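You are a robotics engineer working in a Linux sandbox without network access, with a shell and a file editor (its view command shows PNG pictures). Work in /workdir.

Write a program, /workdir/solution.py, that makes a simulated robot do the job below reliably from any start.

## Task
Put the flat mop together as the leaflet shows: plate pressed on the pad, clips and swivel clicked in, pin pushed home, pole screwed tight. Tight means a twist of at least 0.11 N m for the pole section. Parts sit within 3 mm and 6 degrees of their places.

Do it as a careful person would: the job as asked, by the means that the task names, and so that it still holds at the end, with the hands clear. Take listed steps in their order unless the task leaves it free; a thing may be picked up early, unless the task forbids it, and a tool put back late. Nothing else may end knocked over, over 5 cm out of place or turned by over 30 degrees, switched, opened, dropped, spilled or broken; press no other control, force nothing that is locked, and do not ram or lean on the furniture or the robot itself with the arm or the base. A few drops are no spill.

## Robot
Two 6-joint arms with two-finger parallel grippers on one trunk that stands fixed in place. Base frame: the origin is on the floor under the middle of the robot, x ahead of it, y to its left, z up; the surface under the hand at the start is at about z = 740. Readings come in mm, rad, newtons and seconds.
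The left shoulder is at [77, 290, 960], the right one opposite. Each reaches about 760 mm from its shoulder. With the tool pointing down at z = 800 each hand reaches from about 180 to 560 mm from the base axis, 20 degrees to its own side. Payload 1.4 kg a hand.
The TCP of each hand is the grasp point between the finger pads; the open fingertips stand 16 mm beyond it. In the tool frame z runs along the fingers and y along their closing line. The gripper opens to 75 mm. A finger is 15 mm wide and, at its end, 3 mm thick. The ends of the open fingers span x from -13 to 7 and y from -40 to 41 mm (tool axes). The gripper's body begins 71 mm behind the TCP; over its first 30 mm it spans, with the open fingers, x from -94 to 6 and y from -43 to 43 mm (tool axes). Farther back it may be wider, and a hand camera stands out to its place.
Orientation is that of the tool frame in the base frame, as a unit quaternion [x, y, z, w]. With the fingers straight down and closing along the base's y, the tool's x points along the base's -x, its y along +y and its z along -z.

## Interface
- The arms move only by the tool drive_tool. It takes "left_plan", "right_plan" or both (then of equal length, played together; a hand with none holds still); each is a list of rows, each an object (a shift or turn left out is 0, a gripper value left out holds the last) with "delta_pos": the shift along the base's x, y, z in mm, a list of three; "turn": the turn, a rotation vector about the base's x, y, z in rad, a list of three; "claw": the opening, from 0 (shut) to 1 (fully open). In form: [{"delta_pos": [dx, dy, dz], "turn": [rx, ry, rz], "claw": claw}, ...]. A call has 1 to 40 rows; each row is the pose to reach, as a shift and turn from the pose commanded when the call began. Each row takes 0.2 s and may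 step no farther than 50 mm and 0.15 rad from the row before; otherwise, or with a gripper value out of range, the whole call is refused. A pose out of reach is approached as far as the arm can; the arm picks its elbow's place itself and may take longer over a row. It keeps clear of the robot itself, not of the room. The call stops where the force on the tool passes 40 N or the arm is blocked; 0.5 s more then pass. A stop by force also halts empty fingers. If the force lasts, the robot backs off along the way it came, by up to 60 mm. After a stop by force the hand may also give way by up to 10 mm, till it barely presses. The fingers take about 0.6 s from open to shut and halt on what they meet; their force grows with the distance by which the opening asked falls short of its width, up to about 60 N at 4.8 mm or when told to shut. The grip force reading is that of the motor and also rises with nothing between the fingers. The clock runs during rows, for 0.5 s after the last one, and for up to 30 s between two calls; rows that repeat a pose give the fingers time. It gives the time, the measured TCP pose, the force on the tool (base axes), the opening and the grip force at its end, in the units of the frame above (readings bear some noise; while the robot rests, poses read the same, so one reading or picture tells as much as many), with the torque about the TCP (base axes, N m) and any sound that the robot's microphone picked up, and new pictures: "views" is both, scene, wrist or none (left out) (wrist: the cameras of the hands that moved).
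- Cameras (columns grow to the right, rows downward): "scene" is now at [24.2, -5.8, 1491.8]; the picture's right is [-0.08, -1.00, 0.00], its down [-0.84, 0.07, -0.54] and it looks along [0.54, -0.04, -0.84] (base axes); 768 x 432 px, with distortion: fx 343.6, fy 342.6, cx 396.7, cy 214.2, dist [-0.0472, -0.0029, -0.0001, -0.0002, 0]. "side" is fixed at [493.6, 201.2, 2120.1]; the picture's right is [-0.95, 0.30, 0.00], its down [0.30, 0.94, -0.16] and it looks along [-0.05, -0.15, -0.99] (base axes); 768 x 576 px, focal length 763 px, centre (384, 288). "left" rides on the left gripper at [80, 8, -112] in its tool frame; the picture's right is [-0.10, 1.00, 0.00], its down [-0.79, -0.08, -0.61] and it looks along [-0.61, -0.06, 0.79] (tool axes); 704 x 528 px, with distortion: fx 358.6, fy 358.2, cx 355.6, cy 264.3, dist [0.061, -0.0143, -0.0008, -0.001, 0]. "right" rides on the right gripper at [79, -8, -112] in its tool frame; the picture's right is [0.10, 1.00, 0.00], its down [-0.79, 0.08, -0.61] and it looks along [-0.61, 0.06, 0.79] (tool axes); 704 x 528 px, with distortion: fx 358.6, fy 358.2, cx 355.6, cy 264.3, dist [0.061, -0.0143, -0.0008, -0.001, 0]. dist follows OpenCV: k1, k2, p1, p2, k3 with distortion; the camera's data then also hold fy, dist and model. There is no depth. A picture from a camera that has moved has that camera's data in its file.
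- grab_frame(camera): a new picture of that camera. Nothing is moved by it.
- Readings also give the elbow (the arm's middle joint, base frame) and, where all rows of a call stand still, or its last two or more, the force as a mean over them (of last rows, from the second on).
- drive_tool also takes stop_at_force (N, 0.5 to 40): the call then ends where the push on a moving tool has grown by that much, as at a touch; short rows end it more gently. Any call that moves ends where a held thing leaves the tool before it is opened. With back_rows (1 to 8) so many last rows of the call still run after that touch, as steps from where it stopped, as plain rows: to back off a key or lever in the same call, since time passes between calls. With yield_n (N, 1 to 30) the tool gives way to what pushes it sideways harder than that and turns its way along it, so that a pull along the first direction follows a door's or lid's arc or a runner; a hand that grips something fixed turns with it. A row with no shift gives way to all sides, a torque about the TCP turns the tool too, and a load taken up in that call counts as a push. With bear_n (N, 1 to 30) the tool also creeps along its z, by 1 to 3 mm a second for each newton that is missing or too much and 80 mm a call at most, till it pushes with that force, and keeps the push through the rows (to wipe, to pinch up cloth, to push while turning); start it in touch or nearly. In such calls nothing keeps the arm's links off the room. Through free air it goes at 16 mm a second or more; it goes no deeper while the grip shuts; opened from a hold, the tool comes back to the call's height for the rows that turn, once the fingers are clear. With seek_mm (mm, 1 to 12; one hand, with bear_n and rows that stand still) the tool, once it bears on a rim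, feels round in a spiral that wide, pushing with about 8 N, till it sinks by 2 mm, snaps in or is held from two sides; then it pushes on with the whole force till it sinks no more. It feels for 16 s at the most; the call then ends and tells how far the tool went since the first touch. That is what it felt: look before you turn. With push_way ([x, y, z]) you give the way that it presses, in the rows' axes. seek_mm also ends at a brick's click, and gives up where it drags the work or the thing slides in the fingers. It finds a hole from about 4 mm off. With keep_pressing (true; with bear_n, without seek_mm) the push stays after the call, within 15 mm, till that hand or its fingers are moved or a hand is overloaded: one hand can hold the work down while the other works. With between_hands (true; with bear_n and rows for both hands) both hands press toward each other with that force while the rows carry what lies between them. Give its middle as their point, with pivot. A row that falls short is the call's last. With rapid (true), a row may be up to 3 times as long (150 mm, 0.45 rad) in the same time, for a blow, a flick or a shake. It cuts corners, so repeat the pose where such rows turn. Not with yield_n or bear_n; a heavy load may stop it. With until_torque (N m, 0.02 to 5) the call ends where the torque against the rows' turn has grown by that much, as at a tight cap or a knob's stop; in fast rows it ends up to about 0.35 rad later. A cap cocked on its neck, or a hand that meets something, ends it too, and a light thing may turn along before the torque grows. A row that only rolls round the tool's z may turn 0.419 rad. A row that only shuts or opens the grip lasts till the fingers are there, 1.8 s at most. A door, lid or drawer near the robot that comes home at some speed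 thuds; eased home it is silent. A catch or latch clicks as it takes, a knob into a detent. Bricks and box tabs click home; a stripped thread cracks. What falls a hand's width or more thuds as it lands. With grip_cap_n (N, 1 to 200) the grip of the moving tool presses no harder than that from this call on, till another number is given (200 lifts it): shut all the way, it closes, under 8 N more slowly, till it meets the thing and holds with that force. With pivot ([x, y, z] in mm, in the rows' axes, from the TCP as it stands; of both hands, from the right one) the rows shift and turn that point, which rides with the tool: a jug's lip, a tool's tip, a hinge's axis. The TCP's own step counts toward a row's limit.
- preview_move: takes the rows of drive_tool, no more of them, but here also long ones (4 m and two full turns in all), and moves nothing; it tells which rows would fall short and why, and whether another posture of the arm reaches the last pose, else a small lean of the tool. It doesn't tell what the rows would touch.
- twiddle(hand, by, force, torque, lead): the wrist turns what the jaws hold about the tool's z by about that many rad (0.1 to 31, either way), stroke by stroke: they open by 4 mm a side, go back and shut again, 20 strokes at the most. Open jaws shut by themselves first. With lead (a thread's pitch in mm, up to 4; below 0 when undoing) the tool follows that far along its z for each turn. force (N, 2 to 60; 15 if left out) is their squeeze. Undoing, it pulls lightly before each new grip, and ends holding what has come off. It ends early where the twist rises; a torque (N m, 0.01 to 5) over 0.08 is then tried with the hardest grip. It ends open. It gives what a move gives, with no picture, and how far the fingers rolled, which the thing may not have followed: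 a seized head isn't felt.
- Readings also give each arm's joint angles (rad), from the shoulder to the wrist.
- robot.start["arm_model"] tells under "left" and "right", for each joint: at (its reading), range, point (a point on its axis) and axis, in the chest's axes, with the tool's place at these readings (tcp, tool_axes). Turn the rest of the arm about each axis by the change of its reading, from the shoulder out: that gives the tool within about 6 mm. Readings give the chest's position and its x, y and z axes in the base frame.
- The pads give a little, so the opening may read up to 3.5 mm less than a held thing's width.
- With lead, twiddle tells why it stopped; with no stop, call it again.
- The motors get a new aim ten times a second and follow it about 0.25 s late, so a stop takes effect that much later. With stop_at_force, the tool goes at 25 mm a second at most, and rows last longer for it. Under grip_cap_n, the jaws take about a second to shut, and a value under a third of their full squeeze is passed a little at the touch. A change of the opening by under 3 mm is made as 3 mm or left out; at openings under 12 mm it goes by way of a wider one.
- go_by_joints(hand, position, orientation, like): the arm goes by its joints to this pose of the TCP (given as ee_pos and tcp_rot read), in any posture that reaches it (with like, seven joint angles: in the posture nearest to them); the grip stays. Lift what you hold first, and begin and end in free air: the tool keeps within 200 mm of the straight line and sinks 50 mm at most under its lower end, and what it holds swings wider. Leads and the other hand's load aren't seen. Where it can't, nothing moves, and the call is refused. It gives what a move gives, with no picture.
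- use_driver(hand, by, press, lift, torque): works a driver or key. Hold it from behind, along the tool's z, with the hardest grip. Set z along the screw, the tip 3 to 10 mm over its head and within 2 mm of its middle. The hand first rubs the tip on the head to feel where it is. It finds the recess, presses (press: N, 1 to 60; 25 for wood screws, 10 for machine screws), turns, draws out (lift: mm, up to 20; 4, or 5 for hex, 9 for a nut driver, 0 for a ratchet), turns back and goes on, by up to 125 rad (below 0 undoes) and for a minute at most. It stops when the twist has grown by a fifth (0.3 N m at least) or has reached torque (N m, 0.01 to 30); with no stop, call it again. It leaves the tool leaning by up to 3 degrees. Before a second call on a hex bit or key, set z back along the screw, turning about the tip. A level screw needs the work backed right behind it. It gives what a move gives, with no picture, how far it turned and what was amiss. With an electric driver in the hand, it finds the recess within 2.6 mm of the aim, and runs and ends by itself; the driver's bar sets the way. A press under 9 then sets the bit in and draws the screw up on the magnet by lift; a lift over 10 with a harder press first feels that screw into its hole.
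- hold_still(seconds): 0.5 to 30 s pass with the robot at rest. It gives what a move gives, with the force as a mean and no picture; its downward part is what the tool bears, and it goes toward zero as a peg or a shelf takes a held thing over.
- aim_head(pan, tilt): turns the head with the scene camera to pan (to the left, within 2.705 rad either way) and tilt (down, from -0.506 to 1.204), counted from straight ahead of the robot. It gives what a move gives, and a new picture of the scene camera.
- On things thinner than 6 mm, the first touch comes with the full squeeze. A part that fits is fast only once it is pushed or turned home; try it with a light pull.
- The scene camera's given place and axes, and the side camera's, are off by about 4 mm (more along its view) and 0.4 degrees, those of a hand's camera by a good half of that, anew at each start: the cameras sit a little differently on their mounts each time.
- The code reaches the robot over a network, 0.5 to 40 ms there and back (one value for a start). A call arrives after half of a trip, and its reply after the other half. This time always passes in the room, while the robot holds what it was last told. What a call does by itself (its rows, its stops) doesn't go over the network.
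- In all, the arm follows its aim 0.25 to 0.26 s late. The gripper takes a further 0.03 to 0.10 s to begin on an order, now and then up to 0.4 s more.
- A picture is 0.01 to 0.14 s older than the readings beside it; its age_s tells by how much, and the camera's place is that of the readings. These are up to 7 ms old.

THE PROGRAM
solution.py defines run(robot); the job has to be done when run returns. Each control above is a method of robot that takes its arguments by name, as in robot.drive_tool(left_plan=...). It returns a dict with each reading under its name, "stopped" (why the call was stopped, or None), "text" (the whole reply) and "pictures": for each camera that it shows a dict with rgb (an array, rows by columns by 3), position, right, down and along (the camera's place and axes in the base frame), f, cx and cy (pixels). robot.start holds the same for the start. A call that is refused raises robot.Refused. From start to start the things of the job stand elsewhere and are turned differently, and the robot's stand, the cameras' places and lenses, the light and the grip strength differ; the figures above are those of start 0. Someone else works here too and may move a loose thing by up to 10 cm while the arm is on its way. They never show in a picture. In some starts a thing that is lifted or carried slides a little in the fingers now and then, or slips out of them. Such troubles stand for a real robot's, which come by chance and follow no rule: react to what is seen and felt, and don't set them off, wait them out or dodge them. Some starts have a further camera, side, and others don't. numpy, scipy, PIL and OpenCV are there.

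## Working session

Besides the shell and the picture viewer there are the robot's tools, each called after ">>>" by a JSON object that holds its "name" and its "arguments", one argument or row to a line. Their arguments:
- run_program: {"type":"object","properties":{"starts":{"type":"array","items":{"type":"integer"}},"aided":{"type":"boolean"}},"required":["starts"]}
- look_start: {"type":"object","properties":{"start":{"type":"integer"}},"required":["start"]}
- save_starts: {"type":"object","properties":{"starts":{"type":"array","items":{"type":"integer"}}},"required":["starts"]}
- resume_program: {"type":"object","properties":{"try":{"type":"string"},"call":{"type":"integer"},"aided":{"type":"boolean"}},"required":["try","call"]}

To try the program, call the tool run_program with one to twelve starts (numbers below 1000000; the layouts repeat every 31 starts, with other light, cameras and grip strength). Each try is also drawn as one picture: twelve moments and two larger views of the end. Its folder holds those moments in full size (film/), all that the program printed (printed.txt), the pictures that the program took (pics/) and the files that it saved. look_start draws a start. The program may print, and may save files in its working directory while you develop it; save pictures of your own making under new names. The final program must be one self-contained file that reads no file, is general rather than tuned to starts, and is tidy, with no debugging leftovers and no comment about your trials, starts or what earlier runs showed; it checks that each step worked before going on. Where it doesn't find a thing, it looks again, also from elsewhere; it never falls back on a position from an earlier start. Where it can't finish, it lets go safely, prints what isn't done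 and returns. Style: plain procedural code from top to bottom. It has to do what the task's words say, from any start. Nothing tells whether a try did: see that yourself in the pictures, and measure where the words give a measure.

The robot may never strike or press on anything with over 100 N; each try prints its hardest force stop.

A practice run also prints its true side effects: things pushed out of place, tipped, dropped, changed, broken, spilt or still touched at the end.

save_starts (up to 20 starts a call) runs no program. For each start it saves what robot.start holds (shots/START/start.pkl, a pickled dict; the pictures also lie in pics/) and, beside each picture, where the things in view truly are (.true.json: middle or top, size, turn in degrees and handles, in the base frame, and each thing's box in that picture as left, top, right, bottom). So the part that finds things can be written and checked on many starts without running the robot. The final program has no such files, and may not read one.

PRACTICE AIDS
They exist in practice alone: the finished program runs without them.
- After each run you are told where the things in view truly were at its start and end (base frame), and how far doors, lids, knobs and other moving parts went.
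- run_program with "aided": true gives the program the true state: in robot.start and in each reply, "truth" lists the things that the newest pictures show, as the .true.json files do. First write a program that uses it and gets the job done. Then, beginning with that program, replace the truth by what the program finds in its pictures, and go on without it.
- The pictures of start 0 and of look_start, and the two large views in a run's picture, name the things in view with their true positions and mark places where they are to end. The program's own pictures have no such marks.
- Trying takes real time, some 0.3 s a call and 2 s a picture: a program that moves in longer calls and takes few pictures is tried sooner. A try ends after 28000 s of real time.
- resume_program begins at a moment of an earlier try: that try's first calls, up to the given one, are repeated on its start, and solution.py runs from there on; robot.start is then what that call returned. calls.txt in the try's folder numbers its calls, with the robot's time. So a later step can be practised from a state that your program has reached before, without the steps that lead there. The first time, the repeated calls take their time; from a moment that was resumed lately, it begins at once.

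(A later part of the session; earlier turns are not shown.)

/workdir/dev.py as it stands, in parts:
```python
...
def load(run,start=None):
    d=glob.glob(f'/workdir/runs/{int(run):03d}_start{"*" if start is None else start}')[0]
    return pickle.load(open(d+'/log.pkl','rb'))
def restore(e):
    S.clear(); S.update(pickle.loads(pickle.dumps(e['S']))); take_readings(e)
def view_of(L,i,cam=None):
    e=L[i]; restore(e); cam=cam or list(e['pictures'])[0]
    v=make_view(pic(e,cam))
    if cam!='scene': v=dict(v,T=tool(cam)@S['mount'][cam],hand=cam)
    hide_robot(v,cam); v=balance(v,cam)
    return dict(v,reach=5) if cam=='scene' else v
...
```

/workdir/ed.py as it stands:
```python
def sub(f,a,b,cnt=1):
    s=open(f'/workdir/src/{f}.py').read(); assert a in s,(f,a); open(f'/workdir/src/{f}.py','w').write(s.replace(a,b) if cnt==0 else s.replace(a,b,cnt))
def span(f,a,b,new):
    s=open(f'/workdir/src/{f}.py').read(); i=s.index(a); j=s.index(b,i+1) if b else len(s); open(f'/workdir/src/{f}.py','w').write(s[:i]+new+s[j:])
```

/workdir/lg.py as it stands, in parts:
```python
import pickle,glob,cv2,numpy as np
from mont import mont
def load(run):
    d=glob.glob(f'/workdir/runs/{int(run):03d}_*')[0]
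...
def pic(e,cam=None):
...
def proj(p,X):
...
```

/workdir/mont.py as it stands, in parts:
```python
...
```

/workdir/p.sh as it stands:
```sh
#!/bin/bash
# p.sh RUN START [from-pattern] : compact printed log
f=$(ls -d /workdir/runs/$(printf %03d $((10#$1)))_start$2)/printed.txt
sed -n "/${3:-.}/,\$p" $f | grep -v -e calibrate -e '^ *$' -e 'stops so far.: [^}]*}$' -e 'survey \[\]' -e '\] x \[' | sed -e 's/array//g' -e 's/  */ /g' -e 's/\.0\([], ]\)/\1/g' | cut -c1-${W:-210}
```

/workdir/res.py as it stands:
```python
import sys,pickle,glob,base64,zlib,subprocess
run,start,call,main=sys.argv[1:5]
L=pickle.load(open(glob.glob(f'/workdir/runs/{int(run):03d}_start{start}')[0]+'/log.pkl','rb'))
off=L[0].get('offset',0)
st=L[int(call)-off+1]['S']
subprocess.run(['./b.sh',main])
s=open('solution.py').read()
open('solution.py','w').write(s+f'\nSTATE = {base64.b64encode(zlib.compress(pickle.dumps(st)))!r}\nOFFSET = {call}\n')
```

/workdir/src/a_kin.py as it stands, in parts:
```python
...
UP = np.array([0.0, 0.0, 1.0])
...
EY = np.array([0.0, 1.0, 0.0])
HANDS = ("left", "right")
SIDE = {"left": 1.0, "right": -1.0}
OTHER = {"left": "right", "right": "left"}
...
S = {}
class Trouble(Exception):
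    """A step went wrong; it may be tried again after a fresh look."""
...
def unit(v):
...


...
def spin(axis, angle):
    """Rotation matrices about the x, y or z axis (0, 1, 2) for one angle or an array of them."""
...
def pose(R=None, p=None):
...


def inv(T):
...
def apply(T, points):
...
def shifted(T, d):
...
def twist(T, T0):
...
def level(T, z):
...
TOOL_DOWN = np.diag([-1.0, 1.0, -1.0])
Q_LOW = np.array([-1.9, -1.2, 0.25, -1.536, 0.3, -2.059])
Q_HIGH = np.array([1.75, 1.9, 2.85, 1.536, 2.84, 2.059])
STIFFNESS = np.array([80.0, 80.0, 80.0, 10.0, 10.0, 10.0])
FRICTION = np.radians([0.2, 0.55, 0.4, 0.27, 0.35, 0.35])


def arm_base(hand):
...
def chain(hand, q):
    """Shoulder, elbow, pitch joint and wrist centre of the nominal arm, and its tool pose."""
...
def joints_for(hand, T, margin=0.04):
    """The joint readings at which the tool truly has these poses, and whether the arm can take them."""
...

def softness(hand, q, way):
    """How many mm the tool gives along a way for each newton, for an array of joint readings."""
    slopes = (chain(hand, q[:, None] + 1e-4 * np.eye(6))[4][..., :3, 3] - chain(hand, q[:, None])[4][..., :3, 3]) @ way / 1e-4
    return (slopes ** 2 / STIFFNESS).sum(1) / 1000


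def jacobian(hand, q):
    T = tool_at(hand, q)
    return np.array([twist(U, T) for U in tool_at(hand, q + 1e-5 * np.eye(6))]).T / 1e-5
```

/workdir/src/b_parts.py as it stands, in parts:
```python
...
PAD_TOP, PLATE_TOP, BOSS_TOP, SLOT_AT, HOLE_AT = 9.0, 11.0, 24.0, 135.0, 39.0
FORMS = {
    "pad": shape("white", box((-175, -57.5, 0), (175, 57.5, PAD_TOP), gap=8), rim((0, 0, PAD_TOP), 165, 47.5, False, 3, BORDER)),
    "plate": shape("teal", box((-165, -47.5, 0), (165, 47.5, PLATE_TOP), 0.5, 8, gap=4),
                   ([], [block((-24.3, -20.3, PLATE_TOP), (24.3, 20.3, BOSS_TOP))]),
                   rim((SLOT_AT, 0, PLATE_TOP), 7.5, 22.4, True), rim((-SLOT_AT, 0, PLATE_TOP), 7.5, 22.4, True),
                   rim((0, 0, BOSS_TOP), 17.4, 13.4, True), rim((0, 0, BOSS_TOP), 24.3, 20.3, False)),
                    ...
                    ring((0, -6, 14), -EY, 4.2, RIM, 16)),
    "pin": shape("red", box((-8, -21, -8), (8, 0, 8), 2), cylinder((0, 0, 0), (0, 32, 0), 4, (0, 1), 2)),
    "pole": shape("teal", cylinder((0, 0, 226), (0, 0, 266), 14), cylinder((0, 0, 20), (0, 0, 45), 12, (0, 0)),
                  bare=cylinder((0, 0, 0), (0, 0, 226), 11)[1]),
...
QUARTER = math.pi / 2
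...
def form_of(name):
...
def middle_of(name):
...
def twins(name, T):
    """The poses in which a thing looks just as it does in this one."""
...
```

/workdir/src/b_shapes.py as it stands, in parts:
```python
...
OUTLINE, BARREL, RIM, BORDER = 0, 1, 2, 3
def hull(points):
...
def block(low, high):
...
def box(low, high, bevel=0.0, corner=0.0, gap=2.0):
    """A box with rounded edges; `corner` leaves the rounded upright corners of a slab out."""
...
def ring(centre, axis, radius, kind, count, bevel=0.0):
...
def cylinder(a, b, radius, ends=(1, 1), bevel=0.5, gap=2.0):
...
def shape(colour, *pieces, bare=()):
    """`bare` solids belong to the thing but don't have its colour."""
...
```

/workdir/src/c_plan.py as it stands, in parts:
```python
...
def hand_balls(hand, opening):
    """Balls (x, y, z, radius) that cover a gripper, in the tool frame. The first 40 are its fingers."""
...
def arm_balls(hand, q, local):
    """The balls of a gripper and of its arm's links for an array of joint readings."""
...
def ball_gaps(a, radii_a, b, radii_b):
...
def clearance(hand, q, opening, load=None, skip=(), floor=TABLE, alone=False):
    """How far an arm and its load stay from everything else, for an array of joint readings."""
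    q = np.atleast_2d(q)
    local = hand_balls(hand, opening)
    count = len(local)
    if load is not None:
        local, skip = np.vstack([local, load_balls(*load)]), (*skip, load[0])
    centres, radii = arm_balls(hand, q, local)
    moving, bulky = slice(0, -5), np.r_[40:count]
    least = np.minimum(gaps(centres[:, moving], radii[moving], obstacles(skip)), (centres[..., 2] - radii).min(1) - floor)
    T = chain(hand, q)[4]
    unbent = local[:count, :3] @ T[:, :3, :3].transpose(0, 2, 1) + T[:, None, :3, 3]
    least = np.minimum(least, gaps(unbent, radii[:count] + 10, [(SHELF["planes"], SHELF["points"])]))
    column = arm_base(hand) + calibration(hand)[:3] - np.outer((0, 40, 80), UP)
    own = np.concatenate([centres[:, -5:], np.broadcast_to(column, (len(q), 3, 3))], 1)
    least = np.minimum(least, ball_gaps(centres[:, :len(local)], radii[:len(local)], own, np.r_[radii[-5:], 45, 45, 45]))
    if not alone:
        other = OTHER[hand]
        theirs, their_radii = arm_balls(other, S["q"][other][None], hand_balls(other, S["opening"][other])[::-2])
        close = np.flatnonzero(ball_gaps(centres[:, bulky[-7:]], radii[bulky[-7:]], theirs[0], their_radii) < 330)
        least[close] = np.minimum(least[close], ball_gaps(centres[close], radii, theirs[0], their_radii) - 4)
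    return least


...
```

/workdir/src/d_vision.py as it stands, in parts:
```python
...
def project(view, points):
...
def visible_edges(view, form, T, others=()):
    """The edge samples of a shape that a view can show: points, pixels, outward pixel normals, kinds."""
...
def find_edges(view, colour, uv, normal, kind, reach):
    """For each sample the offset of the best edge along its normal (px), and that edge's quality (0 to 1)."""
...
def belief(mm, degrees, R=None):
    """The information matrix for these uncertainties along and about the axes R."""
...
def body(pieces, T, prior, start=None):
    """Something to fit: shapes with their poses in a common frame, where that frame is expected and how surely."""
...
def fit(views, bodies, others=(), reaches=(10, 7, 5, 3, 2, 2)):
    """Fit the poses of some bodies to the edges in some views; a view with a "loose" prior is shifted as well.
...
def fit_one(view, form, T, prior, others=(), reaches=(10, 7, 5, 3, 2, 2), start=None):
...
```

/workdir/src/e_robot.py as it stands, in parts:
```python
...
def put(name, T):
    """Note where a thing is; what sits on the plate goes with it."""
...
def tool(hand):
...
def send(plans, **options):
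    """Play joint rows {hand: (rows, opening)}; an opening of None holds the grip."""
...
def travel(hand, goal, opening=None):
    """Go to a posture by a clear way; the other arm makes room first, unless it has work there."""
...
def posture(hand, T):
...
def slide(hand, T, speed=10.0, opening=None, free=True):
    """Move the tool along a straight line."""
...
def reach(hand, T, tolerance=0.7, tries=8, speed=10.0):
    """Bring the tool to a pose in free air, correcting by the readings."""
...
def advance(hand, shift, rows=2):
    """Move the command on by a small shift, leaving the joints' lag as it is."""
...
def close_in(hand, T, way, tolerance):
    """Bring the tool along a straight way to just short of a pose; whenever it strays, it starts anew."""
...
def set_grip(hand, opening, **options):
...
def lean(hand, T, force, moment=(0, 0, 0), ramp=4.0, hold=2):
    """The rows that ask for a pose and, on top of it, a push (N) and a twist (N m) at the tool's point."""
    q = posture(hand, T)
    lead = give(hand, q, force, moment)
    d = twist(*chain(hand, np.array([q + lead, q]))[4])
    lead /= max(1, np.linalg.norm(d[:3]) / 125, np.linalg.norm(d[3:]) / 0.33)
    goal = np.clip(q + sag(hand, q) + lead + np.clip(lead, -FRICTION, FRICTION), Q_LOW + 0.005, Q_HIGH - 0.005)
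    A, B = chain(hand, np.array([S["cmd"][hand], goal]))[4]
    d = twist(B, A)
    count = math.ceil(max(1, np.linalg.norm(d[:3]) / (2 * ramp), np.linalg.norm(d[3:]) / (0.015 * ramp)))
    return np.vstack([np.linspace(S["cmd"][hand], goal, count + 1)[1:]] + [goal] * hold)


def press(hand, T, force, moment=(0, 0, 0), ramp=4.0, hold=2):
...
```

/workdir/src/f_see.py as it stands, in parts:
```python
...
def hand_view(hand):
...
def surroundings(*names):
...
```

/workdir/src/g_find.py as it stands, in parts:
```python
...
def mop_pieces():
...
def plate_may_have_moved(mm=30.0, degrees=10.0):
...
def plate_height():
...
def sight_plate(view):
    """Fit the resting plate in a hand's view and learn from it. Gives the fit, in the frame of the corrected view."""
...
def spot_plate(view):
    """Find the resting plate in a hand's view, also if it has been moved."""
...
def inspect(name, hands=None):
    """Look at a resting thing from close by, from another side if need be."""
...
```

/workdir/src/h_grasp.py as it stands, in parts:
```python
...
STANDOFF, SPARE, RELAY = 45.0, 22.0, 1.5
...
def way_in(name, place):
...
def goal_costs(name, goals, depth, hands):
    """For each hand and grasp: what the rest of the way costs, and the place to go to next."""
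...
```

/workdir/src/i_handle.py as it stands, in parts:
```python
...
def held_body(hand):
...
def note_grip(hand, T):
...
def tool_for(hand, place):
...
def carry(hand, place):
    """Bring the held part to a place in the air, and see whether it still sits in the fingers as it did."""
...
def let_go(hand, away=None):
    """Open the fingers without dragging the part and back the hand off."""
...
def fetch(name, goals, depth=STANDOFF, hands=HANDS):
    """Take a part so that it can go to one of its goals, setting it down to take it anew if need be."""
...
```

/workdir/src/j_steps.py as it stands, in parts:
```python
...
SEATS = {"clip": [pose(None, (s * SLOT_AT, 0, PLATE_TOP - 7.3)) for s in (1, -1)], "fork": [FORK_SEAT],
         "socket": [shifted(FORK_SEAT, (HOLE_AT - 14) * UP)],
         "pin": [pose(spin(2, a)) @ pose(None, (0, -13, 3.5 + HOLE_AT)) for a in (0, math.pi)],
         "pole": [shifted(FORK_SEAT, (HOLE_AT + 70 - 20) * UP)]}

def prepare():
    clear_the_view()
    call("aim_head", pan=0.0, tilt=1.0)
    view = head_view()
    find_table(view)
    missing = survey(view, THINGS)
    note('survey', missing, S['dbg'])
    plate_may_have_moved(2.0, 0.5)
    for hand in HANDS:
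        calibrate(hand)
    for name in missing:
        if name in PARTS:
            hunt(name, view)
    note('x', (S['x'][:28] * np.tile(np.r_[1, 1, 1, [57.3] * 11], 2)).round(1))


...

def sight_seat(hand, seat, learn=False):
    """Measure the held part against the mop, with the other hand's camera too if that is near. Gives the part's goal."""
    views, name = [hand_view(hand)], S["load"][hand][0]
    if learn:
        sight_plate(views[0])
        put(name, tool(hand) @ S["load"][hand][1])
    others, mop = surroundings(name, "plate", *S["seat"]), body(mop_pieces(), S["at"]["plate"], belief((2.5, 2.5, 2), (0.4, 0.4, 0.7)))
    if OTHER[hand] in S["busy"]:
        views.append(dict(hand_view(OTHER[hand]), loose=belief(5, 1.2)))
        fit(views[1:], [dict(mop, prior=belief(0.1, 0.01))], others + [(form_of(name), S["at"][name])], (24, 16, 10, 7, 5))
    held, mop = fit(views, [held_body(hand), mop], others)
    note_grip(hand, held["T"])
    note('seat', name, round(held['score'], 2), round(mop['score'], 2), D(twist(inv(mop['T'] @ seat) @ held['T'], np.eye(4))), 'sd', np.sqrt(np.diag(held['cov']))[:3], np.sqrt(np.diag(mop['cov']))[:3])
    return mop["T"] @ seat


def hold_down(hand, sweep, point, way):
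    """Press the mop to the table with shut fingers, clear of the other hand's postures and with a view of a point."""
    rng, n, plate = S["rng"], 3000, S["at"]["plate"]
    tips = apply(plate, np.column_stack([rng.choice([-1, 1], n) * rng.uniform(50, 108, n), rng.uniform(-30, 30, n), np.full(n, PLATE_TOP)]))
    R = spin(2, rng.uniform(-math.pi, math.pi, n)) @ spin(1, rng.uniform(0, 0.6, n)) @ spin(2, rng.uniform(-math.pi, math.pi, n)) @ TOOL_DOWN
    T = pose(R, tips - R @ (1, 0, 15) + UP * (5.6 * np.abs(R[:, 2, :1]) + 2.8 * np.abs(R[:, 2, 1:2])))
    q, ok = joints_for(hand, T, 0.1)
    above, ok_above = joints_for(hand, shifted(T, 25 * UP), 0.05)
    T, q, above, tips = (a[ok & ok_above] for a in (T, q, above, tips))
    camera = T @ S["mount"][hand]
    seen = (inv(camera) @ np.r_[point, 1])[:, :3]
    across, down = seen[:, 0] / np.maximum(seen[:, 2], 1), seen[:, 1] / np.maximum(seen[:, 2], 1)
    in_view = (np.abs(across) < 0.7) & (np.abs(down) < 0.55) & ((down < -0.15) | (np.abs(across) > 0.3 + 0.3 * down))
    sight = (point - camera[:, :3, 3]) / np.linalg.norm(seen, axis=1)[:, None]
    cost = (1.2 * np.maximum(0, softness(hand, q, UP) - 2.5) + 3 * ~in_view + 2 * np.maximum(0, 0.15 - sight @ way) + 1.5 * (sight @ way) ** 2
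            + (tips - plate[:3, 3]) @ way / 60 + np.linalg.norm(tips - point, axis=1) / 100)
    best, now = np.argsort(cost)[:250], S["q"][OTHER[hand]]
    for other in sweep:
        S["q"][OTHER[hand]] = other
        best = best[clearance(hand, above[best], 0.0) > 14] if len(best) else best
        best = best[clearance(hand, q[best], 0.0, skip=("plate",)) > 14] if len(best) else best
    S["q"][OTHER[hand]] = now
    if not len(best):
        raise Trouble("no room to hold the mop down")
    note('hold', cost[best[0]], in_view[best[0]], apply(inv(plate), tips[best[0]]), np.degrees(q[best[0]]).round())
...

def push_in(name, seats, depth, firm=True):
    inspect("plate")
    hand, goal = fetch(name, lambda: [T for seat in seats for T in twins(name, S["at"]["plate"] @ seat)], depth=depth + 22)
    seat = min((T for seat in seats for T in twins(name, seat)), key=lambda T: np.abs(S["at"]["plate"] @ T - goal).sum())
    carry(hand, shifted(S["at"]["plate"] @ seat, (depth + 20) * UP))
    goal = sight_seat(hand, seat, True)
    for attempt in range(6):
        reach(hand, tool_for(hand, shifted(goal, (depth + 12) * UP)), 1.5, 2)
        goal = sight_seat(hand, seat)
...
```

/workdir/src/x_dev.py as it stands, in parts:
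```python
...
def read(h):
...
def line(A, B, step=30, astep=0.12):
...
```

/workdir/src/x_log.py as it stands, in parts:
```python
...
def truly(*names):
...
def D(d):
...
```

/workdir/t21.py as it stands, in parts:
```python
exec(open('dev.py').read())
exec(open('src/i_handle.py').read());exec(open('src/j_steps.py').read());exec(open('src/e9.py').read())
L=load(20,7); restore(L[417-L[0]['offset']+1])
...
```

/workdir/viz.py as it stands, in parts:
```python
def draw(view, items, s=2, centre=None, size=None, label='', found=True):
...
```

```bash
cd /workdir; rm -f v/a.png; cat > t22.py <<'E'
exec(open('dev.py').read())
def pinform(w=8,l=21,bev=2,r=4,tip=2,n=32): return shape("red", box((-w, -l, -w), (w, 0, w), bev), cylinder((0, 0, 0), (0, n, 0), r, (0, 1), tip))
L=load(19,7); off=L[0]['offset']
ims=[]
for c in (361,365,383):
    v=view_of(L,c-off); T=L[c-off+1]['S']['at']['pin']
    for kw in ({},{'tip':3},{'tip':3.5,'bev':3},{'bev':1},{'w':7.8,'l':20.8,'r':3.9}):
        F=pinform(**kw); r=fit_one(v,F,T,belief(8,5),(),(6,4,3,2,2,2))
        X,uv,nn,k,_=visible_edges(v,F,r['T']); o,w=find_edges(v,'red',uv,nn,k,2)
        print(c,kw,r['T'][:3,3],round(r['score'],2),'rms',np.sqrt((o**2*w).sum()/w.sum()).round(2),'barrel',o[k==BARREL].mean().round(2),'outl',o[k==OUTLINE].mean().round(2))
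    if c!=361:
        cc=project(v,apply(T,middle_of('pin'))[None])[0]
        ims.append(draw(v,[(FORMS['pin'],fit_one(v,FORMS['pin'],T,belief(8,5),(),(6,4,3,2,2,2))['T'])],4,cc,(140,140),str(c)))
cv2.imwrite('v/a.png',np.hstack(ims))
E
python3 t22.py
```

```text
361 {} [ 359.14 -234.23  744.32] 0.96 rms 0.22 barrel -0.07 outl -0.09
361 {'tip': 3} [ 358.82 -234.35  744.93] 0.96 rms 0.22 barrel -0.09 outl -0.09
361 {'tip': 3.5, 'bev': 3} [ 358.4  -234.47  746.44] 0.97 rms 0.22 barrel -0.15 outl -0.04
361 {'bev': 1} [ 359.43 -234.2   743.  ] 0.94 rms 0.32 barrel -0.03 outl -0.18
361 {'w': 7.8, 'l': 20.8, 'r': 3.9} [ 358.51 -234.35  746.39] 0.98 rms 0.17 barrel 0.02 outl -0.03
365 {} [ 357.38 -232.93  745.98] 0.95 rms 0.26 barrel -0.19 outl -0.05
365 {'tip': 3} [ 357.29 -233.    746.17] 0.94 rms 0.31 barrel -0.21 outl -0.12
365 {'tip': 3.5, 'bev': 3} [ 357.23 -233.03  746.99] 0.96 rms 0.23 barrel -0.23 outl 0.0
365 {'bev': 1} [ 357.39 -232.78  744.95] 0.91 rms 0.43 barrel -0.1 outl -0.26
365 {'w': 7.8, 'l': 20.8, 'r': 3.9} [ 357.3  -233.03  747.17] 0.97 rms 0.2 barrel -0.01 outl 0.02
383 {} [ 390.18 -404.33  742.35] 0.91 rms 0.42 barrel -0.02 outl 0.04
383 {'tip': 3} [ 390.27 -404.16  741.68] 0.93 rms 0.37 barrel -0.02 outl 0.06
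383 {'tip': 3.5, 'bev': 3} [ 389.94 -404.66  742.38] 0.92 rms 0.2 barrel -0.11 outl -0.06
383 {'bev': 1} [ 390.45 -403.93  742.19] 0.94 rms 0.3 barrel -0.09 outl -0.08
383 {'w': 7.8, 'l': 20.8, 'r': 3.9} [ 389.42 -405.82  745.96] 0.93 rms 0.32 barrel -0.06 outl 0.01
```

View /workdir/v/a.png

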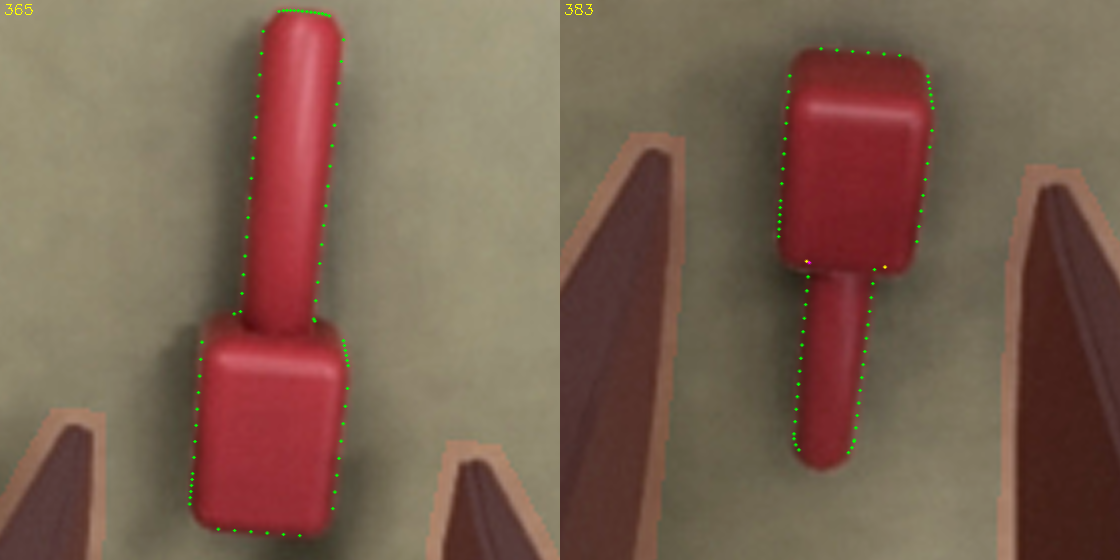

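```bash
cd /workdir; cat > t22.py <<'E'
exec(open('dev.py').read())
def pinform(w=7.9,l=20.9,bev=2.5,r=3.9,c=2.5,rt=2.5):
    return shape("red", box((-w, -l, -w), (w, 0, w), bev), cylinder((0, 0, 0), (0, 32-c, 0), r, (0, 0)), ring((0,32,0),EY,rt,OUTLINE,16,0.8),
      ([],[hull([(q*math.cos(a),y,q*math.sin(a)) for q,y in ((r-.2,32-c),(rt-.5,31.8)) for a in np.arange(16)*math.pi/8])]))
V=[]
for run,cs in ((19,(361,363,365,381,383,396,398,413,415)),(20,(379,386,387,388))):
    L=load(run,7); off=L[0]['offset']
    for c in cs:
        if L[c-off]['pictures']: V.append((view_of(L,c-off),L[c-off+1]['S']['at']['pin']))
for kw in ({},{'rt':2},{'rt':3},{'bev':2},{'bev':3},{'w':7.8,'l':20.8},{'w':8,'l':21,'bev':3},{'r':3.8},{'w':7.8,'l':20.8,'bev':2}):
    F=pinform(**kw); z=[];rms=[];b=[]
    for v,T in V:
        r=fit_one(v,F,T,belief(8,5),(),(6,4,3,2,2,2))
        X,uv,nn,k,_=visible_edges(v,F,r['T']); o,w=find_edges(v,'red',uv,nn,k,2)
        z.append(r['T'][2,3]-748); rms.append(np.sqrt((o**2*w).sum()/w.sum())); b.append(np.median(o[k==BARREL]))
    print(kw,np.round(z,1),np.mean(rms).round(3),np.mean(b).round(2))
E
python3 t22.py
```

```text
{} [-1.2 -0.6 -0.7 -1.7 -2.5 -2.  -3.6 -2.2 -3.3 -1.2] 0.286 -0.06
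{'rt': 2} [-0.9 -0.4 -0.6 -1.3 -2.3 -1.9 -3.4 -1.8 -3.1 -1.1] 0.293 -0.07
{'rt': 3} [-1.6 -0.7 -0.8 -2.1 -2.8 -2.2 -3.9 -2.4 -3.6 -1.3] 0.267 -0.04
{'bev': 2} [-1.8 -1.  -1.1 -0.6 -2.6 -1.7 -2.7 -1.8 -3.3 -1.7] 0.272 -0.05
{'bev': 3} [-0.6 -0.  -0.2 -1.3 -2.1 -1.6 -3.2 -1.8 -3.  -0.7] 0.274 -0.08
{'w': 7.8, 'l': 20.8} [-0.5 -0.1 -0.3 -0.5 -1.4 -0.7 -2.5 -1.1 -2.1 -0.7] 0.286 -0.1
{'w': 8, 'l': 21, 'bev': 3} [-1.3 -0.5 -0.6 -2.2 -3.  -2.8 -3.9 -2.9 -4.2 -1.2] 0.262 -0.05
{'r': 3.8} [-0.5 -0.3 -0.1 -1.2 -1.9 -1.5 -2.9 -1.6 -2.9 -0.8] 0.289 0.09
{'w': 7.8, 'l': 20.8, 'bev': 2} [-1.2 -0.6 -0.7  0.2 -1.5 -0.7 -2.3 -0.8 -2.1 -1.2] 0.267 -0.08
```

```bash
cd /workdir; python3 - <<'E'
from ed import *
span('b_parts','    "pin": shape(','    "pole": shape(','''    "pin": shape("red", box((-7.8, -20.8, -7.8), (7.8, 0, 7.8), 2.5), cylinder((0, 0, 0), (0, 29.5, 0), 3.85, (0, 0)),
                 ring((0, 32, 0), EY, 2.7, OUTLINE, 16, 0.8), ([], [block((-1.6, 29, -1.6), (1.6, 31.7, 1.6))])),
''')
E
cat > t23.py <<'E'
exec(open('dev.py').read())
def gap(ql,qr,nominal):
    x=S['x'].copy()
    if nominal: S['x']=x*0
    a,ra=arm_balls('left',ql[None],hand_balls('left',S['opening']['left'])); b,rb=arm_balls('right',qr[None],hand_balls('right',S['opening']['right']))
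    S['x']=x
    d=np.linalg.norm(a[0][:,None]-b[0][None],axis=2)-ra[:,None]-rb
    i,j=np.unravel_index(d.argmin(),d.shape)
    return round(d.min(),1),i,j,len(ra)
for run,cs in ((22,(419,420,421)),(24,(423,430,436,439,442,445)),(21,(420,436,442,445,448))):
    L=load(run,7); off=L[0]['offset']
    for c in cs:
        restore(L[min(c-off+1,len(L)-1)])
        print(run,c,'true',gap(S['q']['left'],S['q']['right'],0),'nom',gap(S['q']['left'],S['q']['right'],1),'cmd',gap(S['cmd']['left'],S['cmd']['right'],1))
print(hand_balls('left',0)[40:].round()[[0,3,16,31,32,35,36,37,38,39,40,41,42]])
E
python3 t23.py
```

```text
22 419 true (42.9, 79, 73, 97) nom (45.6, 79, 73, 97) cmd (42.3, 79, 73, 97)
22 420 true (43.8, 79, 73, 97) nom (45.6, 79, 73, 97) cmd (42.3, 79, 73, 97)
22 421 true (43.8, 79, 73, 97) nom (45.6, 79, 73, 97) cmd (42.3, 79, 73, 97)
24 423 true (42.3, 57, 73, 97) nom (43.6, 64, 54, 97) cmd (74.1, 83, 46, 97)
24 430 true (41.6, 65, 54, 97) nom (42.3, 64, 54, 97) cmd (68.9, 57, 75, 97)
24 436 true (41.6, 65, 54, 97) nom (42.2, 64, 54, 97) cmd (69.1, 49, 75, 97)
24 439 true (41.3, 49, 73, 97) nom (42.1, 64, 54, 97) cmd (68.6, 49, 75, 97)
24 442 true (36.8, 64, 62, 97) nom (37.6, 64, 62, 97) cmd (69.4, 83, 71, 97)
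24 445 true (44.1, 49, 75, 97) nom (45.8, 56, 75, 97) cmd (68.5, 64, 79, 97)
21 420 true (41.0, 57, 73, 97) nom (42.8, 64, 54, 97) cmd (71.2, 65, 62, 97)
21 436 true (42.1, 57, 73, 97) nom (43.3, 64, 54, 97) cmd (67.5, 65, 75, 97)
21 442 true (44.1, 65, 62, 97) nom (45.2, 64, 62, 97) cmd (71.0, 40, 22, 97)
21 445 true (37.1, 57, 75, 97) nom (39.8, 56, 75, 97) cmd (69.7, 83, 70, 97)
21 448 true (34.0, 64, 79, 97) nom (35.1, 74, 79, 97) cmd (66.8, 57, 79, 97)
[[ -80.  -33.  -78.   19.]
 [ -80.  -11.  -90.   19.]
 [ -32.  -33.  -78.   19.]
 [  -8.   33.  -90.   19.]
 [ -90.  -43.  -68.    7.]
 [   2.   43.  -68.    7.]
 [ -44.    0. -115.   38.]
 [ -44.    0. -140.   38.]
 [ -44.    0. -166.   38.]
 [  87.    8. -120.   28.]
 [  58.    6. -128.   14.]
 [  34.    6. -128.   14.]
 [  10.    6. -128.   14.]]
```

```bash
cd /workdir; cat > t24.py <<'E'
exec(open('dev.py').read())
L=load(20,7); restore(L[417-L[0]['offset']+1])
def leads(hand,q,force):
    slopes=(chain(hand,q[:,None]+1e-4*np.eye(6))[4][...,:3,3]-chain(hand,q[:,None])[4][...,:3,3])@force/1e-4
    return slopes/STIFFNESS/1000
def gap(ql,qr):
    a,ra=arm_balls('left',ql,hand_balls('left',0)); b,rb=arm_balls('right',qr[None],hand_balls('right',16))
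    return ball_gaps(a,ra,b[0],rb)
way=unit(S['at']['pin'][:3,1]*(1,1,0)); hand='left'; plate=S['at']['plate']
rng,n=S['rng'],20000
loc=np.column_stack([rng.choice([-1, 1], n) * rng.uniform(32, 108, n), rng.uniform(-35, 35, n), np.full(n, PLATE_TOP)])
tips = apply(plate, loc)
R = spin(2, rng.uniform(-math.pi, math.pi, n)) @ spin(1, rng.uniform(0, 1.0, n)) @ spin(2, rng.uniform(-math.pi, math.pi, n)) @ TOOL_DOWN
T = pose(R, tips - R @ (1, 0, 15) + UP * (5.6 * np.abs(R[:, 2, :1]) + 2.8 * np.abs(R[:, 2, 1:2])))
q, ok = joints_for(hand, T, 0.1); q,T,loc=q[ok],T[ok],loc[ok]
ok=np.ones(len(q),bool)
for d in (-15,0,15): ok&=gap(q,joints_for('right',shifted(tool('right'),d*way))[0])>44
q,T,loc=q[ok],T[ok],loc[ok]
ok=clearance(hand,q,0.0,skip=('plate',),alone=True)>8; q,T,loc=q[ok],T[ok],loc[ok]
N,B=30,13
dq=leads(hand,q,-N*UP-B*way); A=chain(hand,q+dq)[4]; A0=chain(hand,q)[4]
mm=np.linalg.norm(A[:,:3,3]-A0[:,:3,3],axis=1); ang=np.arccos((np.einsum('nij,nij->n',A[:,:3,:3],A0[:,:3,:3])-1)/2)
s=1/np.maximum(1,np.maximum(mm/130,ang/0.35)); x=np.abs(loc[:,0])
cap=1.16*(s*N*(175-x)/350+1.2)+s*B*(1-x/175)
for k in np.argsort(-cap)[:12]: print(cap[k].round(1),loc[k,:2].round(),s[k].round(2),T[k,:3,2],T[k,:3,0],np.degrees(q[k]).round())
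E
python3 t24.py
```

```text
24.9 [ 39. -31.] 0.99 [-0.42 -0.55 -0.72] [-0.88  0.44  0.19] [ 14.  71.  55.  76.  46. -13.]
19.0 [ 67. -14.] 0.94 [-0.33 -0.6  -0.72] [-0.9   0.44  0.05] [ 10.  59.  77.  61.  44. -18.]
18.9 [ 66. -17.] 0.93 [-0.35 -0.63 -0.7 ] [-0.89  0.45  0.04] [  9.  61.  74.  64.  43. -20.]
18.5 [59. 18.] 0.85 [-0.36 -0.61 -0.7 ] [-0.92  0.1   0.38] [ 9. 57. 86. 56. 43.  7.]
18.0 [64.  1.] 0.86 [-0.39 -0.72 -0.58] [-0.88  0.48  0.  ] [  8.  63.  75.  67.  35. -29.]
18.0 [ 66. -34.] 0.88 [-0.28 -0.57 -0.77] [-0.96  0.24  0.17] [ 9. 60. 74. 59. 48. -2.]
17.0 [ 85. -12.] 1.0 [-0.36 -0.38 -0.85] [-0.92  0.27  0.27] [12. 59. 73. 66. 59. -2.]
17.0 [ 84. -31.] 0.99 [-0.44 -0.49 -0.75] [-0.87  0.01  0.5 ] [ 7. 72. 55. 80. 52. 10.]
16.8 [ 70. -30.] 0.84 [-0.26 -0.61 -0.75] [-0.97  0.16  0.2 ] [ 8. 58. 78. 56. 46.  1.]
16.5 [85. 11.] 0.97 [-0.39 -0.56 -0.73] [-0.92  0.23  0.31] [ 8. 58. 81. 63. 48. -5.]
16.5 [ 44. -11.] 0.66 [-0.08 -0.72 -0.69] [-0.88 -0.27  0.38] [  7.  48. 105.  25.  39.  37.]
16.4 [76.  4.] 0.88 [-0.39 -0.65 -0.66] [-0.92  0.27  0.28] [ 7. 62. 78. 65. 41. -9.]
```

```bash
cd /workdir; cat > ed8.py <<'E'
from ed import *
span('a_kin','def softness(','def jacobian(','''def tip_slopes(hand, q):
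    return (chain(hand, q[:, None] + 1e-4 * np.eye(6))[4][..., :3, 3] - chain(hand, q[:, None])[4][..., :3, 3]) / 1e-4


def softness(hand, q, way):
    """How many mm the tool gives along a way for each newton, for an array of joint readings."""
    return ((tip_slopes(hand, q) @ way) ** 2 / STIFFNESS).sum(1) / 1000


def bearable(hand, q, force):
    """The share of a force that the arm can bring in these postures before its command leads too far."""
    A, B = chain(hand, q)[4], chain(hand, q + tip_slopes(hand, q) @ force / STIFFNESS / 1000)[4]
    turn = np.arccos(np.clip((np.einsum("nij,nij->n", A[:, :3, :3], B[:, :3, :3]) - 1) / 2, -1, 1))
    return 1 / np.maximum(1, np.maximum(np.linalg.norm(A[:, :3, 3] - B[:, :3, 3], axis=1) / MOST_LEAD[0], turn / MOST_LEAD[1]))


''')
sub('a_kin','''0.35, 0.35])
''','''0.35, 0.35])
MOST_LEAD = (128.0, 0.345)
''')
sub('e_robot','/ 125, np.linalg.norm(d[3:]) / 0.33)','/ MOST_LEAD[0], np.linalg.norm(d[3:]) / MOST_LEAD[1])')
sub('c_plan','hand_balls(other, S["opening"][other])[::-2])','hand_balls(other, S["opening"][other])[np.r_[0:40:3, 40:83]])')
sub('c_plan','ball_gaps(centres[close], radii, theirs[0], their_radii) - 4)','ball_gaps(centres[close], radii, theirs[0], their_radii) - 34)')
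span('j_steps','def sight_seat(','def push_in(','''def sight_seat(hand, seat, learn=False):
    """Measure the held part against the mop, with the other hand's camera too if that is near. Gives the part's goal."""
    views, name = [hand_view(hand)], S["load"][hand][0]
    if learn:
        sight_plate(views[0])
        put(name, tool(hand) @ S["load"][hand][1])
    others, mop = surroundings(name, "plate", *S["seat"]), body(mop_pieces(), S["at"]["plate"], belief((2.5, 2.5, 2), (0.4, 0.4, 0.7)))
    if OTHER[hand] in S["busy"]:
        views.append(dict(hand_view(OTHER[hand]), loose=belief(5, 1.2)))
        fit(views[1:], [dict(mop, prior=belief(0.1, 0.01))], others + [(form_of(name), S["at"][name])], (24, 16, 10, 7, 5))
    held, mop = fit(views, [held_body(hand), mop], others)
    note_grip(hand, held["T"])
    note('seat', name, round(held['score'], 2), round(mop['score'], 2), D(twist(inv(mop['T'] @ seat) @ held['T'], np.eye(4))), 'sd', np.sqrt(np.diag(held['cov']))[:3], np.sqrt(np.diag(mop['cov']))[:3])
    if mop["score"] > 0.5:
        put("plate", mop["T"])
    return mop["T"] @ seat


def settle_mop(mm=3.0, degrees=0.7):
    put("plate", level(S["at"]["plate"], plate_height()))
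    plate_may_have_moved(mm, degrees)


def shows(hand, T, point):
    """Whether a hand's camera has a point in sight past its shut fingers, for an array of tool poses, and the sight lines."""
    camera = T @ S["mount"][hand]
    seen = (inv(camera) @ np.r_[point, 1])[:, :3]
    across, down = seen[:, 0] / np.maximum(seen[:, 2], 1), seen[:, 1] / np.maximum(seen[:, 2], 1)
    free = (np.abs(across) < 0.75) & (np.abs(down) < 0.55) & ((down < -0.15) | (np.abs(across) > 0.25 + 0.3 * down))
    return free, (point - camera[:, :3, 3]) / np.linalg.norm(seen, axis=1)[:, None]


def hold_down(hand, sweep, point, way):
    """Set shut fingers on the plate where they can hold it against a push and see a point, clear of the other hand's postures."""
    rng, n, plate = S["rng"], 16000, S["at"]["plate"]
    along = rng.uniform(35, 108, n)
    tips = apply(plate, np.column_stack([along * np.sign(plate[1, 0] * SIDE[hand]), rng.uniform(-28, 28, n), np.full(n, PLATE_TOP)]))
    R = spin(2, rng.uniform(-math.pi, math.pi, n)) @ spin(1, rng.uniform(0.1, 0.85, n)) @ spin(2, rng.uniform(-math.pi, math.pi, n)) @ TOOL_DOWN
    T = pose(R, tips - R @ (1, 0, 15) + UP * (5.6 * np.abs(R[:, 2, :1]) + 2.8 * np.abs(R[:, 2, 1:2])))
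    q, ok = joints_for(hand, T, 0.1)
    above, ok_above = joints_for(hand, shifted(T, 25 * UP), 0.05)
    T, q, above, along = (a[ok & ok_above] for a in (T, q, above, along))
    in_view, sight = shows(hand, T, point)
    holding = bearable(hand, q, -HOLD * UP - BRACE * way) * (0.58 * HOLD + BRACE) * (1 - along / 175)
    cost = -np.minimum(holding, 20) + 6 * ~in_view + 12 * np.maximum(0, 0.1 - sight @ way) + 4 * (sight @ way) ** 2
    best, now = np.argsort(cost)[:2500], S["q"][OTHER[hand]]
    for other in sweep:
        S["q"][OTHER[hand]] = other
        for postures, skip in ((q, ("plate",)), (above, ())):
            best = best[clearance(hand, postures[best], 0.0, skip=skip) > 10][:400] if len(best) else best
    S["q"][OTHER[hand]] = now
    best = best[clearance(hand, q[best], 0.0, alone=True) > -2] if len(best) else best
    if not len(best):
        raise Trouble("no room to hold the mop down")
    note('hold', holding[best[0]], in_view[best[0]], sight[best[0]] @ way, along[best[0]], np.degrees(q[best[0]]).round())
    S["busy"].update(HANDS)
    set_grip(hand, 0.0)
    travel(hand, above[best[0]])
    reach(hand, shifted(T[best[0]], 5 * UP), 2.0, 1)
    slide(hand, shifted(T[best[0]], -3 * UP), 4.0, free=False)
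    rest = tool(hand)
    press(hand, rest, -10 * UP)
    return rest


def lift_off(hand, rest):
    press(hand, rest, 0 * UP, ramp=6)
    slide(hand, shifted(tool(hand), 35 * UP), free=False)


def short_of(name, goal):
    """How far a part still has to go into its seat, and how far it is off that line."""
    off, way = goal[:3, 3] - S["at"][name][:3, 3], way_in(name, goal)
    return off @ way, np.linalg.norm(off - (off @ way) * way)


def start_pin():
    """Push the pin about halfway in while the other hand holds the mop."""
    inspect("plate")
    seats = [T for seat in SEATS["pin"] for T in twins("pin", seat)]
    hand, goal = fetch("pin", lambda: [S["at"]["plate"] @ seat @ pose(None, (0, -12, 0)) for seat in seats], 40)
    seat, other = min(seats, key=lambda T: np.abs(S["at"]["plate"] @ T - goal).sum()), OTHER[hand]
    way = goal[:3, 1]
    carry(hand, shifted(S["at"]["plate"] @ seat, -50 * way))
    goal = sight_seat(hand, seat, True)
    rest = hold_down(other, [posture(hand, tool_for(hand, shifted(goal, -k * way))) for k in (50, 32, 14)], goal[:3, 3] - 5 * way, way)
    for _ in range(3):
        reach(hand, tool_for(hand, shifted(goal, -44 * way)), 1.5, 2)
        goal = sight_seat(hand, seat)
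        close_in(hand, tool_for(hand, shifted(goal, -33 * way)), way, 0.8)
        advance(hand, 6 * way, 3)
        goal = sight_seat(hand, seat)
        note(truly('plate', 'pin', 'socket'))
        if short_of("pin", goal)[1] < 1.5:
            break
    for force in range(3, 23, 2):
        left, aside = short_of("pin", goal)
        if left < 17 or aside > 3:
            break
        send({hand: (lean(hand, tool_for(hand, shifted(goal, -left * way)), force * way), None),
              other: (lean(other, rest, -min(HOLD, 10 + 2 * force) * UP - min(BRACE, 0.7 * force) * way), None)})
        goal = sight_seat(hand, seat)
        note('press', force, S['force'][hand], S['force'][other], truly('plate', 'pin'))
    send({hand: (lean(hand, tool(hand), 0 * UP, ramp=8), None), other: (lean(other, rest, -10 * UP, ramp=8), None)})
    goal = sight_seat(hand, seat)
    left, aside = short_of("pin", goal)
    let_go(hand)
    lift_off(other, rest)
    S["busy"].clear()
    settle_mop()
    put("pin", S["at"]["plate"] @ seat @ pose(None, (0, -left, 0)))
    return left


def squeeze_pose(left):
    """A hand and a tool pose (in the plate's frame) whose fingers close on the pin's head and, beside its hole, on the fork."""
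    seat, choices = min(SEATS["pin"], key=lambda T: np.linalg.norm((S["at"]["plate"] @ T - S["at"]["pin"])[:3, 3])), []
    for hand in HANDS:
        for slant in np.radians(np.r_[-56:-15:4, 16:57:4]):
            for flip in (0, math.pi):
                R = spin(1, slant) @ spin(2, flip) @ TOOL_DOWN
                local = seat @ pose(R, (0, (5 - left) / 2, 0) - R @ (1, 0, 15 + 6.3))
                T = S["at"]["plate"] @ local
                q, ok = joints_for(hand, np.array([T, shifted(T, -STANDOFF * T[:3, 2])]), 0.05)
                if ok.all() and min(clearance(hand, q, min(75, 58 + left), alone=True).min(), clearance(hand, q[0], 47.0, skip=("pin", "fork"), alone=True)[0]) > 1:
                    margin = np.minimum(q[0] - Q_LOW, Q_HIGH - q[0])
                    choices.append((2 * np.exp(-margin / 0.15).sum() + 4 * abs(abs(slant) - 0.65), hand, local))
    note('squeeze', [(round(c[0], 2), c[1], c[2][:3, 2]) for c in sorted(choices, key=lambda c: c[0])[:3]], len(choices))
    if not choices:
        raise Trouble("no room to push the pin home")
    return min(choices, key=lambda choice: choice[0])[1:]


def push_pin():
    left = start_pin()
    inspect("plate")
    seat = min(SEATS["pin"], key=lambda T: np.linalg.norm((S["at"]["plate"] @ T - S["at"]["pin"])[:3, 3]))
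    hand, local = squeeze_pose(left)
    T = S["at"]["plate"] @ local
    travel(hand, posture(hand, shifted(T, -STANDOFF * T[:3, 2])), min(75, 58 + left))
    for standoff in (16, 0):
        result = spot_plate(hand_view(hand))
        if result is None:
            raise Trouble("the mop isn't where it was seen")
        T = result["T"] @ local
        reach(hand, shifted(T, -standoff * T[:3, 2]), 2.0 if standoff else 0.8, 1 if standoff else 5)
    hand_view(hand)
    note('at', D(twist(tool(hand), T)), truly('plate', 'pin', 'socket'))
    for cap in (10, 15, 20, 25, 32, 40):
        set_grip(hand, 0.0, grip_cap_n=cap)
        hand_view(hand)
        note('cap', cap, S['opening'][hand], S['sounds'], truly('plate', 'pin', 'socket'))
    set_grip(hand, 62.0, grip_cap_n=200)
    slide(hand, shifted(tool(hand), -STANDOFF * T[:3, 2]))
    S["seat"]["pin"] = seat
    settle_mop(6, 1)


''')
sub('j_steps','''

def prepare():''','''HOLD, BRACE = 30.0, 13.0


def prepare():''')
E
python3 ed8.py; cat > t25.py <<'E'
exec(open('dev.py').read())
exec(open('src/i_handle.py').read());exec(open('src/j_steps.py').read())
L=load(20,7); restore(L[417-L[0]['offset']+1]); S['load']['right']=None
def note(*a): pass
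for x in (350,380,410,440,470):
  row=[]
  for y in (-80,-20,40):
    for yaw in (-0.3,0,0.3):
      put('plate',pose(spin(2,QUARTER+yaw),(x,y,749))); put('pin',S['at']['plate']@SEATS['pin'][1]@pose(None,(0,-15,0)))
      try: h,l=squeeze_pose(15); r=h[0]+str(round(np.degrees(np.arccos(-l[2,2]))))
      except Trouble: r='--'
      seats=[S['at']['plate']@T@pose(None,(0,-12,0)) for s in SEATS['pin'] for T in twins('pin',s)]
      g=goal_costs('pin',seats,40,HANDS)
      row.append(f"{r}/{np.isfinite(g['right'][0]).sum()}:{g['right'][0].min():.1f}")
  print(x,*row)
E
python3 t25.py; python3 res.py 17 7 355 e6
```

```text
350 --/144:1.6 --/120:4.8 --/96:5.6 --/144:1.7 --/72:5.7 --/48:6.5 --/144:2.2 --/24:6.1 --/0:inf
380 --/244:0.8 --/96:4.3 --/96:5.6 --/244:0.5 --/72:3.9 --/52:5.0 --/244:0.7 --/24:3.8 --/28:4.7
410 --/284:1.2 --/120:3.2 --/144:4.1 --/348:0.7 --/72:2.8 --/120:3.5 --/360:0.9 --/72:2.8 --/120:3.2
440 --/220:1.5 --/196:1.8 --/196:3.3 --/412:1.1 --/196:1.6 --/196:2.6 --/484:1.2 --/196:1.8 --/196:2.3
470 --/196:1.6 --/196:2.0 --/196:3.2 --/304:1.7 --/196:1.8 --/196:2.7 --/456:1.6 --/196:2.0 --/196:2.4
```

>>> {"name": "resume_program", "arguments": {
  "try": "017_start7",
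  "call": 355,
  "aided": true
}}

```text
start 7: the program ran to its end; ended at 482 s after 6 calls; force stops 0; side effects: none; picture: runs/025_start7/film.png
truly, at the start (base frame, mm): mop pad middle [523.0, 58.0, 744.0], turned -83.0 degrees; mop plate middle [334.0, 76.0, 752.0], turned -90.0 degrees; pole socket middle [617.0, -258.0, 782.0], turned 143.0 degrees; hinge pin middle [350.0, -240.0, 748.0], turned 124.0 degrees; end clip middle [348.0, 302.0, 751.0], turned -155.0 degrees; end clip middle [484.0, 413.0, 751.0], turned 116.0 degrees; swivel fork middle [462.0, 308.0, 753.0], turned -179.0 degrees; pole section middle [499.0, -265.0, 885.0], turned -68.0 degrees; mop parts holder middle [484.0, -228.0, 758.0], turned -68.0 degrees
truly, at the end (base frame, mm): mop pad middle [374.0, 53.0, 744.0], turned -91.0 degrees; mop plate middle [374.0, 54.0, 761.0], turned -91.0 degrees; pole socket middle [374.0, 54.0, 819.0], turned 89.0 degrees; hinge pin middle [350.0, -240.0, 748.0], turned 124.0 degrees; end clip middle [373.0, -81.0, 764.0], turned -91.0 degrees; end clip middle [376.0, 189.0, 765.0], turned 89.0 degrees; swivel fork middle [374.0, 54.0, 778.0], turned -91.0 degrees; pole section middle [502.0, -263.0, 885.0], turned -69.0 degrees; mop parts holder middle [484.0, -228.0, 758.0], turned -68.0 degrees
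                                                                                                                                                                                                                                                                                                                                                                                                                                                                                                                                                                                                                                                                                                                                                                                                                                                                                                                                                                                                                                                                                                                                                                                                                                                                                                                                                                                                                                                                                                                                                                                                                                                                                                                                                                                                                                                                                                                                                                                                                                                                                                                                                                                                                                                                                                                                                                                                                                                                                                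                                                             
real time 15 cpu 4 calls 7 pictures 3
```

```bash
cd /workdir; W=200 ./p.sh 25 7 'plan pin' | grep -v -e spot -e 'load pin' -e route | head -50
```

```text
(no output)
```

```bash
cd /workdir; W=200 ./p.sh 25 7 | head; cut -c1-100 runs/025_start7/calls.txt | tail -8; cat > t26.py <<'E'
exec(open('dev.py').read())
L=load(25,7)
for e in L:
    t=[t for t in e.get('truth',[]) if 'section' in t['name']]
    print(e['call'],e.get('time'),t and (t[0]['centre'],t[0]['tilt']),np.degrees(e['S']['q']['right']).round() if e['S'] else '')
restore(L[-1]); print(S['at']['pole'][:3,3],S['at']['holder'][:3,3],S['at']['pin'][:3,3])
exec(open('src/i_handle.py').read());exec(open('src/j_steps.py').read())
put('plate',pose(spin(2,QUARTER),(410,-20,749))); seat=SEATS['pin'][1]; left=15; put('pin',S['at']['plate']@seat@pose(None,(0,-15,0)))
for hand in HANDS:
  for slant in np.radians([-48,-40,-32,-24,24,32,40,48]):
    for flip in (0,math.pi):
        R = spin(1, slant) @ spin(2, flip) @ TOOL_DOWN
        T=S['at']['plate']@seat @ pose(R, (0, (5 - left) / 2, 0) - R @ (1, 0, 15 + 6.3))
        q, ok = joints_for(hand, np.array([T, shifted(T, -STANDOFF * T[:3, 2])]), 0.05)
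        if ok.all(): print(hand,round(np.degrees(slant)),round(flip),np.degrees(q[0]).round(),clearance(hand,q,73,alone=True),clearance(hand, q[0], 47.0, skip=("pin", "fork"), alone=True),clearance(hand, q[0], 47.0, skip=("pin", "fork","socket"), alone=True))
E
python3 t26.py
```

```text
[361 t=482] spot pin (0.93, 63, 0.71, ([ 3.42, -3.05, -0.65, -0.19, -0.07, 0.66]))
[361 t=482] TROUBLE the pin can't be taken as it lies
real time 15 cpu 4 calls 7 pictures 3
354 459.9 s drive_tool
355 459.9 s grab_frame
356 467.3 s drive_tool
357 472.3 s drive_tool
358 472.3 s grab_frame
359 477.3 s drive_tool
360 482.2 s drive_tool
361 482.3 s grab_frame
start 459.9 ([499.0, -265.0, 885.0], 0) 
drive_tool 467.3 ([499.0, -265.0, 885.0], 0) [ 59.  30.  94.  35. 123.  52.]
drive_tool 472.3 ([499.0, -265.0, 885.0], 0) [-85. -13.  85.  71.  90.   1.]
grab_frame None ([499.0, -265.0, 885.0], 0) [-85. -13.  85.  71.  91.   1.]
drive_tool 477.3 ([499.0, -265.0, 885.0], 0) [-85. -13.  85.  71.  91.   1.]
drive_tool 482.2 ([503.0, -263.0, 885.0], 2) [-85. -13.  85.  71.  91.   1.]
grab_frame None ([502.0, -263.0, 885.0], 2) [ 16.  26. 106.  54.  94.  -5.]
[ 497.21 -259.58  751.98] [ 483.46 -222.3   739.97] [ 354.91 -231.41  747.95]
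left -48 0 [ 31.  34. 111.   4.  46. -44.] [ 1.7  15.25] [-6.41] [19.01]
left -40 0 [ 34.  35. 105.  15.  54. -45.] [ 1.75 12.69] [-8.15] [20.15]
left -32 0 [ 37.  37.  97.  25.  61. -45.] [ 1.79 13.02] [-8.86] [21.23]
left -24 0 [ 40.  40.  89.  34.  67. -45.] [1.53 7.3 ] [-8.79] [22.22]
right 24 3 [ 36.  35.  97.  33.  71. -51.] [1.53 7.42] [-8.71] [22.22]
right 32 3 [ 33.  33. 104.  25.  64. -52.] [ 1.79 13.09] [-8.88] [21.23]
right 40 3 [ 30.  31. 111.  16.  56. -53.] [ 1.75 12.69] [-8.15] [20.15]
right 48 3 [ 27.  31. 116.   7.  49. -53.] [ 1.7  15.25] [-6.46] [18.47]
```

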